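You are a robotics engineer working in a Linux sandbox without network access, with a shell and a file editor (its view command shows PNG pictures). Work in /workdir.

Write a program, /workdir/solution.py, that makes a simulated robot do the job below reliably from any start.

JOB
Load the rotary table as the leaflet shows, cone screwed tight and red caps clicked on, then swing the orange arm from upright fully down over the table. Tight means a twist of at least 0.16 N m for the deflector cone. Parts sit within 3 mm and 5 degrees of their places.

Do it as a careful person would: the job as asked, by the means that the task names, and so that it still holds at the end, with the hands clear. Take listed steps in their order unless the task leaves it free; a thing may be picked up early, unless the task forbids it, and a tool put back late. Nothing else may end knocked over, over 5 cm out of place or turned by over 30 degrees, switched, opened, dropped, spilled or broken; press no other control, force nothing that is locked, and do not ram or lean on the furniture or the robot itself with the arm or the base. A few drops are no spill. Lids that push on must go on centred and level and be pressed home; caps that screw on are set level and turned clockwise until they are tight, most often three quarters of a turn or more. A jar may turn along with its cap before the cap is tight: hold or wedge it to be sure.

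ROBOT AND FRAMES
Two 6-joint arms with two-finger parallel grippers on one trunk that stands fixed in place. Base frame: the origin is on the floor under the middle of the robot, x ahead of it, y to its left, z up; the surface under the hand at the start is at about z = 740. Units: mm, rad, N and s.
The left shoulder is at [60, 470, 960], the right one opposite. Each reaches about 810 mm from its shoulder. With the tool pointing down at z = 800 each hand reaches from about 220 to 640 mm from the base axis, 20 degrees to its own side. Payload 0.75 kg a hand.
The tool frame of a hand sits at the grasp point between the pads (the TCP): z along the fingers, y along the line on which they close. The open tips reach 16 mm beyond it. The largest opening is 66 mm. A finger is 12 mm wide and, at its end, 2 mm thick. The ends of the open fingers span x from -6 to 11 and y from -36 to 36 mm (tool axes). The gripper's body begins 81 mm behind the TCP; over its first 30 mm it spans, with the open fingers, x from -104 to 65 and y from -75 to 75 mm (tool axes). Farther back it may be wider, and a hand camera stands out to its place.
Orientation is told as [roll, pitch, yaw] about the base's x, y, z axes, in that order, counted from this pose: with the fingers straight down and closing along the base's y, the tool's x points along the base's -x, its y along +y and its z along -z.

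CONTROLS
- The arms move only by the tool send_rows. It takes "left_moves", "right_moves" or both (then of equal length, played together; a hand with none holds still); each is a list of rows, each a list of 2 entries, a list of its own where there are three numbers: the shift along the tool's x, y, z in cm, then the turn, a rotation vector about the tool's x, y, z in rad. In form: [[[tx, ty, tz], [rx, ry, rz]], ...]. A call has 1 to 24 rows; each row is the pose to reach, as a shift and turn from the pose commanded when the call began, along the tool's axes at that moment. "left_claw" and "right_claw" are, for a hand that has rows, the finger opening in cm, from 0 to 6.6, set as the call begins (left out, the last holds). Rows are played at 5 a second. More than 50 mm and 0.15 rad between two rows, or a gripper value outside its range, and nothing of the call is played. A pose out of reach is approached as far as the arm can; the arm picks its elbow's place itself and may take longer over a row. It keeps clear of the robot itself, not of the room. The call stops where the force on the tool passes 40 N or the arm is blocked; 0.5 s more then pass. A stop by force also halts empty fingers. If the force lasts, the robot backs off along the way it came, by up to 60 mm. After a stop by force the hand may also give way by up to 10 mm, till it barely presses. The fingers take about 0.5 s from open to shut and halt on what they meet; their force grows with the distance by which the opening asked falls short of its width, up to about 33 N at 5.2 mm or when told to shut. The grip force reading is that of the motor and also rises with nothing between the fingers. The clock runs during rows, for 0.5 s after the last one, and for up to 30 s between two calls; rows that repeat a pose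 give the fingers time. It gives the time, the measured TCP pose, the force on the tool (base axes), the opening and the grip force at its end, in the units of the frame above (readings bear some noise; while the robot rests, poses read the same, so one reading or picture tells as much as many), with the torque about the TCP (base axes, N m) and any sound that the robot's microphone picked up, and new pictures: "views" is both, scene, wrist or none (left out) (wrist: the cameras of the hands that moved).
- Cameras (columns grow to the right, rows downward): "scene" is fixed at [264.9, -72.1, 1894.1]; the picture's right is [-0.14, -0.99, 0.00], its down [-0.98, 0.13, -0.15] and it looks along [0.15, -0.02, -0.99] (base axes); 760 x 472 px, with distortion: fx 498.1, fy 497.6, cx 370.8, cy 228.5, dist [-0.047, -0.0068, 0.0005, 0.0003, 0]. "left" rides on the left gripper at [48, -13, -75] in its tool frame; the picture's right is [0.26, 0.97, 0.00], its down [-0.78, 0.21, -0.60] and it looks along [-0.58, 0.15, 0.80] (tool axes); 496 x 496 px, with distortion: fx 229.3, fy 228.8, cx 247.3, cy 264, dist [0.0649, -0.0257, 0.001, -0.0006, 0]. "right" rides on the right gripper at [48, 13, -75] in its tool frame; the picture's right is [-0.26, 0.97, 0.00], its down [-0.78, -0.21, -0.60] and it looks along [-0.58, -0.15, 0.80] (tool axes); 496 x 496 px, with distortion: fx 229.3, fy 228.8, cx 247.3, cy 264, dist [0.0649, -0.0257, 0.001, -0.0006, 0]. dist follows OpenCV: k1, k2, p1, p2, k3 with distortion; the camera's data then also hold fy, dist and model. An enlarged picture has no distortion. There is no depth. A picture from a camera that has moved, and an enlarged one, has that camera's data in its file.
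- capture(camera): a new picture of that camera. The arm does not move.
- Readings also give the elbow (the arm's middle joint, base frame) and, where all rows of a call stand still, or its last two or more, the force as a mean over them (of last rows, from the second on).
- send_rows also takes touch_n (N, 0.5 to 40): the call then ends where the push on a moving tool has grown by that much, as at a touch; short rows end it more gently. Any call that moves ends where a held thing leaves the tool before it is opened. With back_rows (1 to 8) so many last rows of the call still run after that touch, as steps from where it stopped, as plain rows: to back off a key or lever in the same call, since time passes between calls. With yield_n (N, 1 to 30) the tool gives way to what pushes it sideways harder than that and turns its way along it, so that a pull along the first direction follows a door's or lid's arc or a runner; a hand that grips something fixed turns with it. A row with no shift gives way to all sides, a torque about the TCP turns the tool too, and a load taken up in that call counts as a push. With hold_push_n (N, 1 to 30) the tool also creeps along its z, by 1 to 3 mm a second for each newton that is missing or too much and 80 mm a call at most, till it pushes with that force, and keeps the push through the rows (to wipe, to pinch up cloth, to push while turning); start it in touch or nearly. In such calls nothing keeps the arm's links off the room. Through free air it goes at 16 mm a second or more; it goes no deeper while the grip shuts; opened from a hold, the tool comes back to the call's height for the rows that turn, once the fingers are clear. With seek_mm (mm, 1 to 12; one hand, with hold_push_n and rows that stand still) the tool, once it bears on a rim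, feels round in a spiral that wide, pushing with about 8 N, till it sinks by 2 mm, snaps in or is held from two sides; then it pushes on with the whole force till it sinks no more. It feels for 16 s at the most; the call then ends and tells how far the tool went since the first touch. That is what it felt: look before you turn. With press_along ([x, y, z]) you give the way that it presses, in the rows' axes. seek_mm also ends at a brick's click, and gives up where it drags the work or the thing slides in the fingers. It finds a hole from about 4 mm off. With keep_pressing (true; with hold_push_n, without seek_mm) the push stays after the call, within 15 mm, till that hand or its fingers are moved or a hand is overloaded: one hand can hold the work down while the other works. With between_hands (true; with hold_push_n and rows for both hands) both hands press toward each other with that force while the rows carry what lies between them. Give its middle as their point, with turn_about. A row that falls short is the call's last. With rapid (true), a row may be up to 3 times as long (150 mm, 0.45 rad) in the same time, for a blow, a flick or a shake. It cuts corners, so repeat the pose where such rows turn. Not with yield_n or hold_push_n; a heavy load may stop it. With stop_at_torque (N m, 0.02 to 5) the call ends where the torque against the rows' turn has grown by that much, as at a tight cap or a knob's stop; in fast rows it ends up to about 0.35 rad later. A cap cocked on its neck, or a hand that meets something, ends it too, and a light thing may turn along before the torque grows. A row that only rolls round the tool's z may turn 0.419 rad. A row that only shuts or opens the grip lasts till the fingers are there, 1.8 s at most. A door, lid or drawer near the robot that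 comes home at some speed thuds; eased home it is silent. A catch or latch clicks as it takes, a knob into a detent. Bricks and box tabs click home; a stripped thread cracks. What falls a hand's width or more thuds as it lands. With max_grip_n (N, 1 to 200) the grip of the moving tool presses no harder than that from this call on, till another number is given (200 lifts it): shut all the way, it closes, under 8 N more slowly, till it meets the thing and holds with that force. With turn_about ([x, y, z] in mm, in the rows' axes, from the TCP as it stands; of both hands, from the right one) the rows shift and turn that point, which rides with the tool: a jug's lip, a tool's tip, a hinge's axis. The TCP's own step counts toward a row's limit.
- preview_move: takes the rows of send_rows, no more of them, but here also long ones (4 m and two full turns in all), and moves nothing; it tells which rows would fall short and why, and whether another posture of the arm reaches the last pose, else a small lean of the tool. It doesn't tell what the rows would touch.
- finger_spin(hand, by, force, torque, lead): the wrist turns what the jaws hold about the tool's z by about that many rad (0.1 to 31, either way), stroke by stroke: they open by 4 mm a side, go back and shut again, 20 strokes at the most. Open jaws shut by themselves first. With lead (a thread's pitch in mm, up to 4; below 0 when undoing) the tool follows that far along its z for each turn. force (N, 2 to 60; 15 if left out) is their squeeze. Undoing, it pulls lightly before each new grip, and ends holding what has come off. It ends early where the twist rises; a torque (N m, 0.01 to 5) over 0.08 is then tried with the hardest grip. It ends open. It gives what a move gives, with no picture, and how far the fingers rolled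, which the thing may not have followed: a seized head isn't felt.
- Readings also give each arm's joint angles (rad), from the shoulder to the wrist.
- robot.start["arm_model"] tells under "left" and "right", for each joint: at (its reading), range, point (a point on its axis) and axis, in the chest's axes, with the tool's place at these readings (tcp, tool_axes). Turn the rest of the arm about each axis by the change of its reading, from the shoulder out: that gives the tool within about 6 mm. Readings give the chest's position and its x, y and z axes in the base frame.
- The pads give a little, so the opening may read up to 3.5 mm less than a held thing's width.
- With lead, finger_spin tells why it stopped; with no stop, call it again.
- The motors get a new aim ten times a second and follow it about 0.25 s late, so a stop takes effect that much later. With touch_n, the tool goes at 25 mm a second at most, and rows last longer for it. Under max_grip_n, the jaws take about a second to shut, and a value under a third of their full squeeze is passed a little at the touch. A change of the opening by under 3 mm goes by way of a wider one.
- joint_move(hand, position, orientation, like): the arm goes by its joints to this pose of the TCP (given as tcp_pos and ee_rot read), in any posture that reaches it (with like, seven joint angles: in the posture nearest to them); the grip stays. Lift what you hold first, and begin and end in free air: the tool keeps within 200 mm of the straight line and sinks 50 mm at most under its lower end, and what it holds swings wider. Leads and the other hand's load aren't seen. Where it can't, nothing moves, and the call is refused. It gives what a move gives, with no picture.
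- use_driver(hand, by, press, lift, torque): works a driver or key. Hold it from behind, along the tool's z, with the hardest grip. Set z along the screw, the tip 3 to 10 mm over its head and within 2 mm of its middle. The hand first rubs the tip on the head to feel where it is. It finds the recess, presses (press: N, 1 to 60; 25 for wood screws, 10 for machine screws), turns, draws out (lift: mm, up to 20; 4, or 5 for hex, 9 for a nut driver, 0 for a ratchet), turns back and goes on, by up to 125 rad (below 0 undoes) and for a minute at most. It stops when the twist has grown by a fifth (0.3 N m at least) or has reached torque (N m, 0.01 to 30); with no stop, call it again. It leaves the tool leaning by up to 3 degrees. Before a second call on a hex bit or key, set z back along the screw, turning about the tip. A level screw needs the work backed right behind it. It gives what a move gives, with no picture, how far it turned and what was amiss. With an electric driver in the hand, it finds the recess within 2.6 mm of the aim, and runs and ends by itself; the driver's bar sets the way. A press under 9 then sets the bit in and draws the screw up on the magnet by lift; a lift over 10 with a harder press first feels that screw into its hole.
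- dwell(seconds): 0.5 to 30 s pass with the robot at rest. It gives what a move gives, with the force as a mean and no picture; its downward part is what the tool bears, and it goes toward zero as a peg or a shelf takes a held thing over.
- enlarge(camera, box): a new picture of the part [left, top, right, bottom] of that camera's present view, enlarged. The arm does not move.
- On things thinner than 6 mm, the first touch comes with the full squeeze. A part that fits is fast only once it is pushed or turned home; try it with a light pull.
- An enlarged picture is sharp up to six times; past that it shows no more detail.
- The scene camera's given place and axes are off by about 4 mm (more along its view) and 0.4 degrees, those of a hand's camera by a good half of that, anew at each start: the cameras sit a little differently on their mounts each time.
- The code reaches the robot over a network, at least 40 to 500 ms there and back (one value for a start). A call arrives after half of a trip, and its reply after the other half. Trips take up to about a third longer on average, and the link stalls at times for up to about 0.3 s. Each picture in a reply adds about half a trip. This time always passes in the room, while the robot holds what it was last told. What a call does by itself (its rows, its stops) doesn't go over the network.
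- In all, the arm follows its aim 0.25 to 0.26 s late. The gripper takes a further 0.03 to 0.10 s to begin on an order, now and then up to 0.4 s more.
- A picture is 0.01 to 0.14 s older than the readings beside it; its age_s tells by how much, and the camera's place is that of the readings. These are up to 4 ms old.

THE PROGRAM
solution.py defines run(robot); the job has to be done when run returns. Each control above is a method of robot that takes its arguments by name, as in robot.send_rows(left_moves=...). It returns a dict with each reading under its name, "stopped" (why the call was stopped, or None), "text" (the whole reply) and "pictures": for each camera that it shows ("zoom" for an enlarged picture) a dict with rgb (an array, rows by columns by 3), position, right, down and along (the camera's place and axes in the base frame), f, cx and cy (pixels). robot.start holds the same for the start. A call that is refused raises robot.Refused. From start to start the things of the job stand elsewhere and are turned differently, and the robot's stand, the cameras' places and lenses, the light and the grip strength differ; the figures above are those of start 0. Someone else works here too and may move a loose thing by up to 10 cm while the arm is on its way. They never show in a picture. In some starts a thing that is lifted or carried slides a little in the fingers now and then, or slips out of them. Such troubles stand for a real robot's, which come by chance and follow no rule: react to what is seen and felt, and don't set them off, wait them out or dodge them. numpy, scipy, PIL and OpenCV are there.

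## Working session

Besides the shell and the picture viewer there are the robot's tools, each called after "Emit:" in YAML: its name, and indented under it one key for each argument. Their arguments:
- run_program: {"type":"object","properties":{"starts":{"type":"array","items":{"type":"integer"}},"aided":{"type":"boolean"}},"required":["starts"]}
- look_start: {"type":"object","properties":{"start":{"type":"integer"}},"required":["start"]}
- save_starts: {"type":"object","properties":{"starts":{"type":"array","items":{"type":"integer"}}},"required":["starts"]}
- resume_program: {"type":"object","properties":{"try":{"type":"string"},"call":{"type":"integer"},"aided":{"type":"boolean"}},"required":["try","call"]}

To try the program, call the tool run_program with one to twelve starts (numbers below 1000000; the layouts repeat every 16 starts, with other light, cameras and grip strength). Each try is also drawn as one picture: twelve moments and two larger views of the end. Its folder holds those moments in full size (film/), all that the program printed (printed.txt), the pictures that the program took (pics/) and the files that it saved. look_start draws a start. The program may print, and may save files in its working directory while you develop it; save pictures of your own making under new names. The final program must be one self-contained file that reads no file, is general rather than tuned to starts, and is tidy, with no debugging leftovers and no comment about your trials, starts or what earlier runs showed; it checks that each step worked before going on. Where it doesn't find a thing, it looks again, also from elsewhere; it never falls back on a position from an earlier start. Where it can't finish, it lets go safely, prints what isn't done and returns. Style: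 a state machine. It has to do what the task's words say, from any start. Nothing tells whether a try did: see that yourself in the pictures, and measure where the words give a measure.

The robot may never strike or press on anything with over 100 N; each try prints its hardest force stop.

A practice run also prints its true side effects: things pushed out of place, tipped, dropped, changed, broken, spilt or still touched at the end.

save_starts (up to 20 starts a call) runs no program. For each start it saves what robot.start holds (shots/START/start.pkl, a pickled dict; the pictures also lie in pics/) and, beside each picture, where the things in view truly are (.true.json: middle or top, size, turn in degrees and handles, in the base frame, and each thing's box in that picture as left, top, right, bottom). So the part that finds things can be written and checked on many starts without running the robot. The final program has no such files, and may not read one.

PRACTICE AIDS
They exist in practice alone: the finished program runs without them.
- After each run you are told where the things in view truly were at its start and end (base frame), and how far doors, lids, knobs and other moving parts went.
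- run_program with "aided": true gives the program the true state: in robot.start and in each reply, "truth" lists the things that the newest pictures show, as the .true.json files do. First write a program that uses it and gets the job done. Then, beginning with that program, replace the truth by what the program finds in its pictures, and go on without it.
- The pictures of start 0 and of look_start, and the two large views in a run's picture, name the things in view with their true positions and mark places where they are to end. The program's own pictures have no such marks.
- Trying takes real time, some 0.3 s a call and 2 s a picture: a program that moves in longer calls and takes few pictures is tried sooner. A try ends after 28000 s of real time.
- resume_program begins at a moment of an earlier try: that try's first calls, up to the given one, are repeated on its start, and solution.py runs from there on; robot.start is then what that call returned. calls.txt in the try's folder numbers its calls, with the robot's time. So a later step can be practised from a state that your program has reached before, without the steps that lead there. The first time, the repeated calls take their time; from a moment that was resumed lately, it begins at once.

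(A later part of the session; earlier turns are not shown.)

```bash
cd /workdir; ls -la . src dev; wc -l src/* dev/*.py
```

```text
.:
total 48
drwxr-xr-x  9 agent agent 4096 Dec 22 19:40 .
drwxr-xr-x 22 root  root  4096 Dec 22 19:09 ..
drwxr-xr-x  3 agent agent 4096 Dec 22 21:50 dev
drwxr-xr-x  2 agent agent 4096 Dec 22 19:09 pics
drwxr-xr-x 31 agent agent 4096 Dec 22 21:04 runs
drwxr-xr-x 18 agent agent 4096 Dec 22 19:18 shots
-rw-r--r--  1 agent agent  470 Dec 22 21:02 solution.py
drwxr-xr-x  2 agent agent 4096 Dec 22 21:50 src
drwxr-xr-x  3 agent agent 4096 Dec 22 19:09 start0
drwxr-xr-x  2 agent agent 4096 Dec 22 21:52 view

dev:
total 88
drwxr-xr-x 3 agent agent 4096 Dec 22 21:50 .
drwxr-xr-x 9 agent agent 4096 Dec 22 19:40 ..
drwxr-xr-x 2 agent agent 4096 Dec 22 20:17 __pycache__
-rw-r--r-- 1 agent agent  834 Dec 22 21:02 build.py
-rw-r--r-- 1 agent agent 1814 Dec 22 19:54 cal1.py
-rw-r--r-- 1 agent agent 2488 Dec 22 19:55 cal2.py
-rw-r--r-- 1 agent agent 1130 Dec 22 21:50 det.py
-rw-r--r-- 1 agent agent 5704 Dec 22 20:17 exp.py
-rw-r--r-- 1 agent agent 1601 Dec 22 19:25 geo.py
-rw-r--r-- 1 agent agent 1004 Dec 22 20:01 lib.py
-rw-r--r-- 1 agent agent 1461 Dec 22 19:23 rec.py
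-rw-r--r-- 1 agent agent 2589 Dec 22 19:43 rigfit.py
-rw-r--r-- 1 agent agent  497 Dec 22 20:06 t1.py
-rw-r--r-- 1 agent agent 2517 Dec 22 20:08 t2.py
-rw-r--r-- 1 agent agent 2856 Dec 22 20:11 t3.py
-rw-r--r-- 1 agent agent  813 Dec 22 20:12 t4.py
-rw-r--r-- 1 agent agent  751 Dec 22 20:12 t5.py
-rw-r--r-- 1 agent agent  530 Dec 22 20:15 t6.py
-rw-r--r-- 1 agent agent  541 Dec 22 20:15 t7.py
-rw-r--r-- 1 agent agent  429 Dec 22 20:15 t8.py
-rw-r--r-- 1 agent agent 1690 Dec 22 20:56 t9.py

src:
total 100
drwxr-xr-x 2 agent agent  4096 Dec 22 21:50 .
drwxr-xr-x 9 agent agent  4096 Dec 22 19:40 ..
-rw-r--r-- 1 agent agent   193 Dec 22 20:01 00_head.py
-rw-r--r-- 1 agent agent  4480 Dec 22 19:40 10_kinematics.py
-rw-r--r-- 1 agent agent 13203 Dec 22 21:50 20_edges.py
-rw-r--r-- 1 agent agent  4407 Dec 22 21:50 30_things.py
-rw-r--r-- 1 agent agent  5386 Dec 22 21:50 35_parts.py
-rw-r--r-- 1 agent agent  3368 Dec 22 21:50 40_room.py
-rw-r--r-- 1 agent agent  2526 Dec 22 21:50 45_world.py
-rw-r--r-- 1 agent agent  8542 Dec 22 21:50 47_finding.py
-rw-r--r-- 1 agent agent 11372 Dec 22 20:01 50_arm.py
-rw-r--r-- 1 agent agent  2547 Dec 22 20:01 55_route.py
-rw-r--r-- 1 agent agent   812 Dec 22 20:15 60_grasps.py
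-rw-r--r-- 1 agent agent  5647 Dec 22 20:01 70_setup.py
    7 src/00_head.py
  138 src/10_kinematics.py
  269 src/20_edges.py
   87 src/30_things.py
   92 src/35_parts.py
   68 src/40_room.py
   67 src/45_world.py
  149 src/47_finding.py
  245 src/50_arm.py
   52 src/55_route.py
   19 src/60_grasps.py
  117 src/70_setup.py
   13 dev/build.py
   22 dev/cal1.py
   37 dev/cal2.py
   24 dev/det.py
   81 dev/exp.py
   29 dev/geo.py
   20 dev/lib.py
   34 dev/rec.py
   44 dev/rigfit.py
   12 dev/t1.py
   41 dev/t2.py
   43 dev/t3.py
   12 dev/t4.py
   14 dev/t5.py
   13 dev/t6.py
    6 dev/t7.py
    6 dev/t8.py
   22 dev/t9.py
 1783 total
```

```bash
cd /workdir; cat src/00_head.py src/10_kinematics.py src/20_edges.py
```

```text
from itertools import product

import cv2
import numpy as np
from scipy.optimize import least_squares
from scipy.spatial import ConvexHull, cKDTree
from scipy.spatial.transform import Rotation
# ---------------------------------------------------------------- poses

DOWN = np.diag([-1.0, 1.0, -1.0])  # tool axes with the fingers straight down
UP = np.array([0.0, 0.0, 1.0])


def rot(vector):
    return Rotation.from_rotvec(np.asarray(vector, float)).as_matrix()


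def rotvec(matrix):
    return Rotation.from_matrix(matrix).as_rotvec()


def pose(matrix=None, position=(0, 0, 0)):
    out = np.eye(4)
    if matrix is not None:
        out[:3, :3] = matrix
    out[:3, 3] = position
    return out


def inverse(t):
    return pose(t[:3, :3].T, -t[:3, :3].T @ t[:3, 3])


def apply(t, points):
    return np.asarray(points, float) @ t[:3, :3].T + t[:3, 3]


def shifted(t, shift):
    return pose(t[:3, :3], t[:3, 3] + shift)


def unit(v):
    v = np.asarray(v, float)
    return v / np.maximum(np.linalg.norm(v, axis=-1, keepdims=True), 1e-12)


def turn_between(a, b):
    """The shortest turn that takes direction a to direction b."""
    a, b = unit(a), unit(b)
    axis = np.cross(a, b)
    if np.linalg.norm(axis) < 1e-9:
        return np.eye(3) if a @ b > 0 else rot(np.pi * unit(np.cross(a, [0.6, 0.7, 0.3])))
    return rot(unit(axis) * np.arctan2(np.linalg.norm(axis), a @ b))


def blend(a, b, share):
    turn = rot(share * rotvec(b[:3, :3] @ a[:3, :3].T))
    return pose(turn @ a[:3, :3], a[:3, 3] + share * (b[:3, 3] - a[:3, 3]))


def gap(a, b):
    """Distance and angle between two poses."""
    cosine = (np.trace(a[:3, :3].T @ b[:3, :3]) - 1) / 2
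    return np.linalg.norm(a[:3, 3] - b[:3, 3]), np.arccos(np.clip(cosine, -1, 1))


def wrap(angle):
    return (angle + np.pi) % (2 * np.pi) - np.pi


def about_z(a):
    c, s = np.cos(a), np.sin(a)
    return np.array([[c, -s, 0], [s, c, 0], [0, 0, 1.0]])


def about_y(a):
    c, s = np.cos(a), np.sin(a)
    return np.array([[c, 0, s], [0, 1.0, 0], [-s, 0, c]])


def hand_axes(yaw, lean=0.0):
    """Tool axes for a heading; with lean > 0 the fingers point forward along it."""
    return about_z(yaw) @ about_y(-lean) @ DOWN


# ---------------------------------------------------------------- kinematics

UPPER_ARM = np.array([59.55, 0.0, 300.0])
FOREARM = 300.0
WRIST_TO_TCP = 199.7
JOINT_LOW = np.array([-3.054, -1.815, 0.035, -3.054, -1.833, -3.054])
JOINT_HIGH = np.array([3.054, 1.222, 3.107, 3.054, 2.199, 3.054])
SHOULDER = {"left": np.array([60.0, 470.0, 960.0]), "right": np.array([60.0, -470.0, 960.0])}
JOINT_SIGN = {"left": np.array([-1, 1, 1, -1, 1, -1.0]), "right": np.ones(6)}


def chain(side, q):
    """Tool pose, and a point on and the direction of each joint's axis."""
    r1 = about_z(q[0])
    r2 = r1 @ about_y(q[1])
    r3 = r2 @ about_y(q[2])
    r4 = r3 @ about_z(q[3])
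    r5 = r4 @ about_y(q[4])
    shoulder = SHOULDER[side]
    elbow = shoulder + r2 @ UPPER_ARM
    wrist = elbow + r3[:, 2] * FOREARM
    tool = pose(r5 @ about_z(q[5]), wrist + r5[:, 2] * WRIST_TO_TCP)
    points = np.array([shoulder, shoulder, elbow, wrist, wrist, wrist])
    axes = np.array([UP, r1[:, 1], r1[:, 1], r3[:, 2], r4[:, 1], r5[:, 2]])
    return tool, points, axes


def forward(side, q):
    return chain(side, q)[0]


def jacobian(side, q, point=None):
    tool, points, axes = chain(side, q)
    point = tool[:3, 3] if point is None else point
    return np.vstack([np.cross(axes, point - points).T, axes.T])


def solve_joints(side, tool, near=None):
    """Elbow-up joint angles for a tool pose, or None where it is out of reach."""
    wrist = tool[:3, 3] - tool[:3, 2] * WRIST_TO_TCP - SHOULDER[side]
    upper, span = np.linalg.norm(UPPER_ARM), np.linalg.norm(wrist)
    cosine = (span ** 2 - upper ** 2 - FOREARM ** 2) / (2 * upper * FOREARM)
    if abs(cosine) >= 1:
        return None
    bend, crank = np.arccos(cosine), np.arctan2(UPPER_ARM[0], UPPER_ARM[2])
    q1 = np.arctan2(wrist[1], wrist[0])
    q2 = (np.arctan2(np.hypot(wrist[0], wrist[1]), wrist[2]) - crank
          - np.arctan2(FOREARM * np.sin(bend), upper + FOREARM * np.cos(bend)))
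    q3 = bend + crank
    m = (about_z(q1) @ about_y(q2 + q3)).T @ tool[:3, :3]
    q = np.array([q1, q2, q3, np.arctan2(m[1, 2], m[0, 2]), np.arccos(np.clip(m[2, 2], -1, 1)),
                  np.arctan2(m[2, 1], -m[2, 0])])
    if abs(q[3] - (0.0 if near is None else near[3])) > np.pi / 2:
        q[3:] = wrap(q[3] + np.pi), -q[4], wrap(q[5] + np.pi)
    return q


def joint_room(q):
    """How far the nearest joint is from the end of its range."""
    return min((q - JOINT_LOW).min(), (JOINT_HIGH - q).min())
# ---------------------------------------------------------------- pictures and edge fitting


class View:
    """A picture with its lens; eye is the camera's pose as the robot reports it."""

    def __init__(self, picture):
        self.rgb = np.asarray(picture["rgb"]).astype(np.float32)
        self.size = np.array(self.rgb.shape[1::-1])
        self.focal = np.array([picture["f"], picture.get("fy", picture["f"])], float)
        self.centre = np.array([picture["cx"], picture["cy"]], float)
        self.dist = np.array(picture.get("dist", np.zeros(5)), float)
        axes = np.array([picture["right"], picture["down"], picture["along"]], float).T
        self.eye = pose(rot(rotvec(axes)), picture["position"])
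        self.layers = {}
        self.fingers = []  # hulls, in the camera's axes, of the fingers that are in the picture

    def pixels(self, points):
        """Pixels of points given in the camera's axes."""
        xy = points[..., :2] / np.maximum(points[..., 2:], 1.0)
        if self.dist.any():
            k1, k2, p1, p2, k3 = self.dist
            x, y = xy[..., 0], xy[..., 1]
            r2 = np.minimum(x * x + y * y, 2.8)
            gain = 1 + r2 * (k1 + r2 * (k2 + r2 * k3))
            xy = np.stack([x * gain + 2 * p1 * x * y + p2 * (r2 + 2 * x * x),
                           y * gain + p1 * (r2 + 2 * y * y) + 2 * p2 * x * y], -1)
        return xy * self.focal + self.centre

    def rays(self, pixels):
        """Directions, in the camera's axes, of the given pixels."""
        pixels = np.atleast_2d(np.asarray(pixels, float))
        rays = np.c_[(pixels - self.centre) / self.focal, np.ones(len(pixels))]
        for _ in range(8 if self.dist.any() else 0):
            rays[:, :2] += (pixels - self.pixels(rays)) / self.focal
        return rays

    def inside(self, pixels, margin=0):
        return ((pixels >= margin) & (pixels <= self.size - 1 - margin)).all(-1)

    def layer(self, name):
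        """The picture as one of the quantities in which edges are sought."""
        if name not in self.layers:
            if name == "tone":
                image = 40 * np.log(self.rgb + 25)
            else:
                red, green, blue = np.moveaxis(self.rgb, 2, 0)
                image = {"blue": blue - red, "yellow": (red + green) / 2 - blue,
                         "red": red - (green + blue) / 2}[name]
                image = 60 * image / (self.rgb.max(2) + 25)
            self.layers[name] = cv2.GaussianBlur(image, (0, 0), 0.6)
        return self.layers[name]

    def slants(self, shrink):
        """The direction of the edge at each pixel of the shrunk picture, as cosine and sine of twice its angle."""
        if shrink not in self.layers:
            image = cv2.resize(self.layer("tone"), None, fx=1 / shrink, fy=1 / shrink, interpolation=cv2.INTER_AREA)
            x, y = (cv2.Sobel(image, cv2.CV_32F, *order) / 8 for order in ((1, 0), (0, 1)))
            xx, yy, xy = (x * x).mean(2), (y * y).mean(2), (x * y).mean(2)
            total = xx + yy + 0.3 + 3 * np.median(xx + yy)
            self.layers[shrink] = cv2.GaussianBlur(np.dstack([xx - yy, 2 * xy]) / total[..., None], (0, 0), 0.6)
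        return self.layers[shrink]


def sample(image, pixels):
    pixels = pixels.astype(np.float32)
    return cv2.remap(image, pixels[..., 0], pixels[..., 1], cv2.INTER_LINEAR,
                     borderMode=cv2.BORDER_REPLICATE)


class Hull:
    """A convex body, kept as its corners and its faces' planes."""

    def __init__(self, corners, planes=None):
        self.corners = np.asarray(corners, float)
        if planes is None:
            planes = np.unique(ConvexHull(self.corners).equations.round(5), axis=0)
        self.planes = planes

    def moved(self, t):
        return Hull(apply(t, self.corners), self.planes @ inverse(t))

    def distance(self, points):
        return (points @ self.planes[:, :3].T + self.planes[:, 3]).max(-1)

    def hides(self, eye, points, margin=0.0):
        """Which of the points lie behind or in the body, seen from the eye."""
        start = self.planes[:, :3] @ eye + self.planes[:, 3] - margin
        slope = (points - eye) @ self.planes[:, :3].T
        cut = -start / np.where(np.abs(slope) < 1e-9, 1e-9, slope)
        enter = np.where(slope < 0, cut, 0).max(1)
        return enter < np.where(slope < 0, 1, cut).min(1, initial=1)


def box(x, y, z):
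    return Hull([(a, b, c) for a in x for b in y for c in z])


def circle(radius, z=0.0, count=12, phase=0.0):
    angle = phase + np.arange(count) * 2 * np.pi / count
    return np.c_[radius * np.cos(angle), radius * np.sin(angle), np.full(count, z)]


def drum(radius, low, high):
    return Hull(np.vstack([circle(radius * 1.02, low), circle(radius * 1.02, high)]))


class Edges:
    """Points on a thing's edges, each with a tangent, a layer to look in and a sense.

    Sense 1 says that the layer rises towards the side given by `across`; 0 leaves it open.
    """

    def __init__(self, points, tangents, across=None, sense=0, layer="tone", weight=1.0):
        count = len(points)
        self.points, self.tangents = np.asarray(points, float), np.asarray(tangents, float)
        self.across = np.zeros((count, 3)) if across is None else np.asarray(across, float)
        self.sense = np.broadcast_to(sense, count)
        self.layer = np.broadcast_to(layer, count)
        self.weight = np.broadcast_to(weight, count)

    def fields(self):
        return self.points, self.tangents, self.across, self.sense, self.layer, self.weight

    def only(self, keep):
        return Edges(*(field[keep] for field in self.fields()))

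    def moved(self, t):
        turn = t[:3, :3].T
        return Edges(apply(t, self.points), self.tangents @ turn, self.across @ turn,
                     self.sense, self.layer, self.weight)

    @staticmethod
    def join(items):
        return Edges(*(np.concatenate(f) for f in zip(*(item.fields() for item in items))))


def rim(radius, z, step, **look):
    points = circle(radius, z, max(12, int(2 * np.pi * radius / step)))
    outward = unit(points * [1, 1, 0])
    return Edges(points, np.cross(UP, outward), outward, **look)


def line(a, b, step, across=(0, 0, 0), **look):
    a, b = np.asarray(a, float), np.asarray(b, float)
    count = max(1, int(round(np.linalg.norm(b - a) / step)))
    points = a + (np.arange(count)[:, None] + 0.5) / count * (b - a)
    return Edges(points, np.tile(unit(b - a), (count, 1)), np.tile(across, (count, 1)), **look)


def in_picture(view, edges, placed, hulls=(), margin=3):
    """The edges that the camera sees, in its axes, with their pixels and normals."""
    edges = edges.moved(placed)
    pixels = view.pixels(edges.points)
    keep = view.inside(pixels, margin) & (edges.points[:, 2] > 10)
    for hull in hulls:
        keep &= ~hull.hides(np.zeros(3), edges.points, 0.8)
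    edges, pixels = edges.only(keep), pixels[keep]
    tangents = view.pixels(edges.points + 0.1 * edges.tangents) - pixels
    stretch = 10 * np.linalg.norm(tangents, axis=1) * edges.points[:, 2] / view.focal[0]
    edges.weight = edges.weight * np.minimum(stretch + 0.05, 1)
    normals = unit(tangents)[:, ::-1] * [1, -1]
    side = ((view.pixels(edges.points + 0.1 * edges.across) - pixels) * normals).sum(1)
    return edges, pixels, normals * np.where(side < 0, -1, 1)[:, None]


def find_edges(view, edges, pixels, normals, reach):
    """For each edge point, the offset along its normal to the picture's edge, and its contrast."""
    steps = np.arange(-reach - 1.5, reach + 1.6, 0.5)
    spots = pixels[:, None] + steps[None, :, None] * normals[:, None]
    along = (normals[:, ::-1] * [1, -1])[:, None]
    slope = np.zeros((len(pixels), len(steps) - 4))
    for name in set(edges.layer):
        rows = edges.layer == name
        profile = sum(sample(view.layer(name), spots[rows] + k * along[rows]) for k in (-1, 0, 1)) / 3
        change = (profile[:, 4:] - profile[:, :-4]) / 2
        sense = edges.sense[rows, None]
        if change.ndim == 3:
            signed = change.mean(2) * sense
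            change = np.where(signed >= 0, np.sqrt((change ** 2).mean(2)), signed)
        else:
            change = np.where(sense == 0, np.abs(change), change * sense)
        slope[rows] = change
    before, here, after = slope[:, :-2], slope[:, 1:-1], slope[:, 2:]
    where = steps[3:-3]
    peaks = np.where((here >= before) & (here > after), np.maximum(here, 0), 0)
    best = (np.sqrt(peaks) * np.exp(-0.5 * (where / (0.8 * reach)) ** 2)).argmax(1)
    pick = np.arange(len(best)), best
    bend = np.minimum(before[pick] - 2 * here[pick] + after[pick], -1e-6)
    return where[best] + np.clip(0.25 * (before[pick] - after[pick]) / bend, -0.3, 0.3), peaks[pick]


class Fit:
    """A thing's pose in the camera's axes, and how well the picture bears it out."""

    def __init__(self, placed, share=0.0, count=0, spread=None):
        self.placed, self.share, self.count = placed, share, count
        self.spread = np.eye(6) * 1e6 if spread is None else spread


def fit_edges(view, outline, placed, sigma, reaches, hulls=(), prior=None):
    """Moves a pose until the edges outline(eye) lie on those of the picture.

    sigma tells how far the pose may be from the prior: three shifts and three turns, in its axes.
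    """
    prior = placed if prior is None else prior
    stiffness = np.diag(1 / np.asarray(sigma, float) ** 2)
    for reach in reaches:
        edges, pixels, normals = in_picture(view, outline(inverse(placed)[:3, 3]), placed, hulls)
        if len(pixels) < 12:
            return Fit(placed)
        offset, contrast = find_edges(view, edges, pixels, normals, reach)
        trust = edges.weight * contrast ** 2 / (contrast ** 2 + 1.0)
        axes, arms = prior[:3, :3].T, edges.points - placed[:3, 3]
        motions = [np.broadcast_to(a, arms.shape) for a in axes] + [np.cross(a, arms) for a in axes]
        slopes = np.stack([((view.pixels(edges.points + 1e-3 * m) - pixels) * normals).sum(1)
                           for m in motions], 1) * 1e3
        away = np.r_[axes @ (placed[:3, 3] - prior[:3, 3]), axes @ rotvec(placed[:3, :3] @ axes)]
        step, noise = np.zeros(6), max(0.5, 0.25 * reach)
        for scale in (2.5, 1.5, 1.0, 1.0):
            weight = trust / (1 + ((offset - slopes @ step) / (scale * noise)) ** 2) ** 2 / noise ** 2
            weight = weight * min(0.5, 60 / len(weight))
            normal = slopes.T @ (slopes * weight[:, None]) + stiffness
            step = np.linalg.solve(normal, slopes.T @ (weight * offset) - stiffness @ away)
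        placed = pose(rot(step[3:] @ axes) @ placed[:3, :3], placed[:3, 3] + step[:3] @ axes)
    agree = trust * np.exp(-0.5 * ((offset - slopes @ step) / 0.7) ** 2)
    return Fit(placed, agree.sum() / edges.weight.sum(), agree.sum(), np.linalg.inv(normal))


def doubled(normals):
    return np.c_[normals[:, 0] ** 2 - normals[:, 1] ** 2, 2 * normals[:, 0] * normals[:, 1]]


def slide(view, outline, start, span, grain, hulls=(), count=1):
    """Slides a thing, level, up to span from a world pose; its best places as (score, pose).

    grain is the size in mm of the finest detail that is heeded.
    """
    placed = inverse(view.eye) @ start
    edges, pixels, normals = in_picture(view, outline(inverse(placed)[:3, 3]), placed, hulls, -150)
    if len(pixels) < 12:
        return []
    anchor = edges.points.mean(0)
    shrink = max(1, int(round(grain * view.focal[0] / anchor[2])))
    slants = view.slants(shrink)
    level = np.array([view.pixels(anchor + axis) for axis in view.eye[:2, :3]]) - view.pixels(anchor)
    reach = np.minimum(np.ceil(span * np.abs(level).sum(0) / shrink), 400).astype(int) + 1
    cells = np.round((pixels + 0.5) / shrink - 0.5).astype(int)
    low, size = cells.min(0), np.ptp(cells, axis=0) + 1
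    kernel = np.zeros((size[1], size[0], 2), np.float32)
    np.add.at(kernel, tuple((cells - low).T[::-1]), doubled(normals) * (edges.weight / edges.weight.sum())[:, None])
    window = cv2.warpAffine(slants, np.c_[np.eye(2), reach - low], (size + 2 * reach).tolist(), flags=cv2.INTER_NEAREST)
    score = cv2.matchTemplate(window, kernel, cv2.TM_CCORR)
    rows, columns = np.nonzero((score >= cv2.dilate(score, np.ones((5, 5)))) & (score > 0.05))
    shifts = (np.c_[columns, rows] - reach) * shrink @ np.linalg.inv(level)
    values = score[rows, columns] * (np.abs(shifts).max(1, initial=0) <= span)
    return [(values[k], shifted(start, np.r_[shifts[k], 0])) for k in np.argsort(-values)[:count] if values[k] > 0]


def support(view, outline, placed, grain, hulls=()):
    """How well the picture's edges run along those of a thing at a world pose, from 0 to 1."""
    placed = inverse(view.eye) @ placed
    whole = outline(inverse(placed)[:3, 3])
    edges, pixels, normals = in_picture(view, whole, placed, hulls)
    if len(pixels) < max(12, 0.25 * len(whole.points)):
        return 0.0
    shrink = max(1, int(round(grain * view.focal[0] / edges.points[:, 2].mean())))
    slants = sample(view.slants(shrink), ((pixels + 0.5) / shrink - 0.5)[None])[0]
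    return np.average((slants * doubled(normals)).sum(1), weights=edges.weight) * (len(pixels) / len(whole.points)) ** 0.3
```

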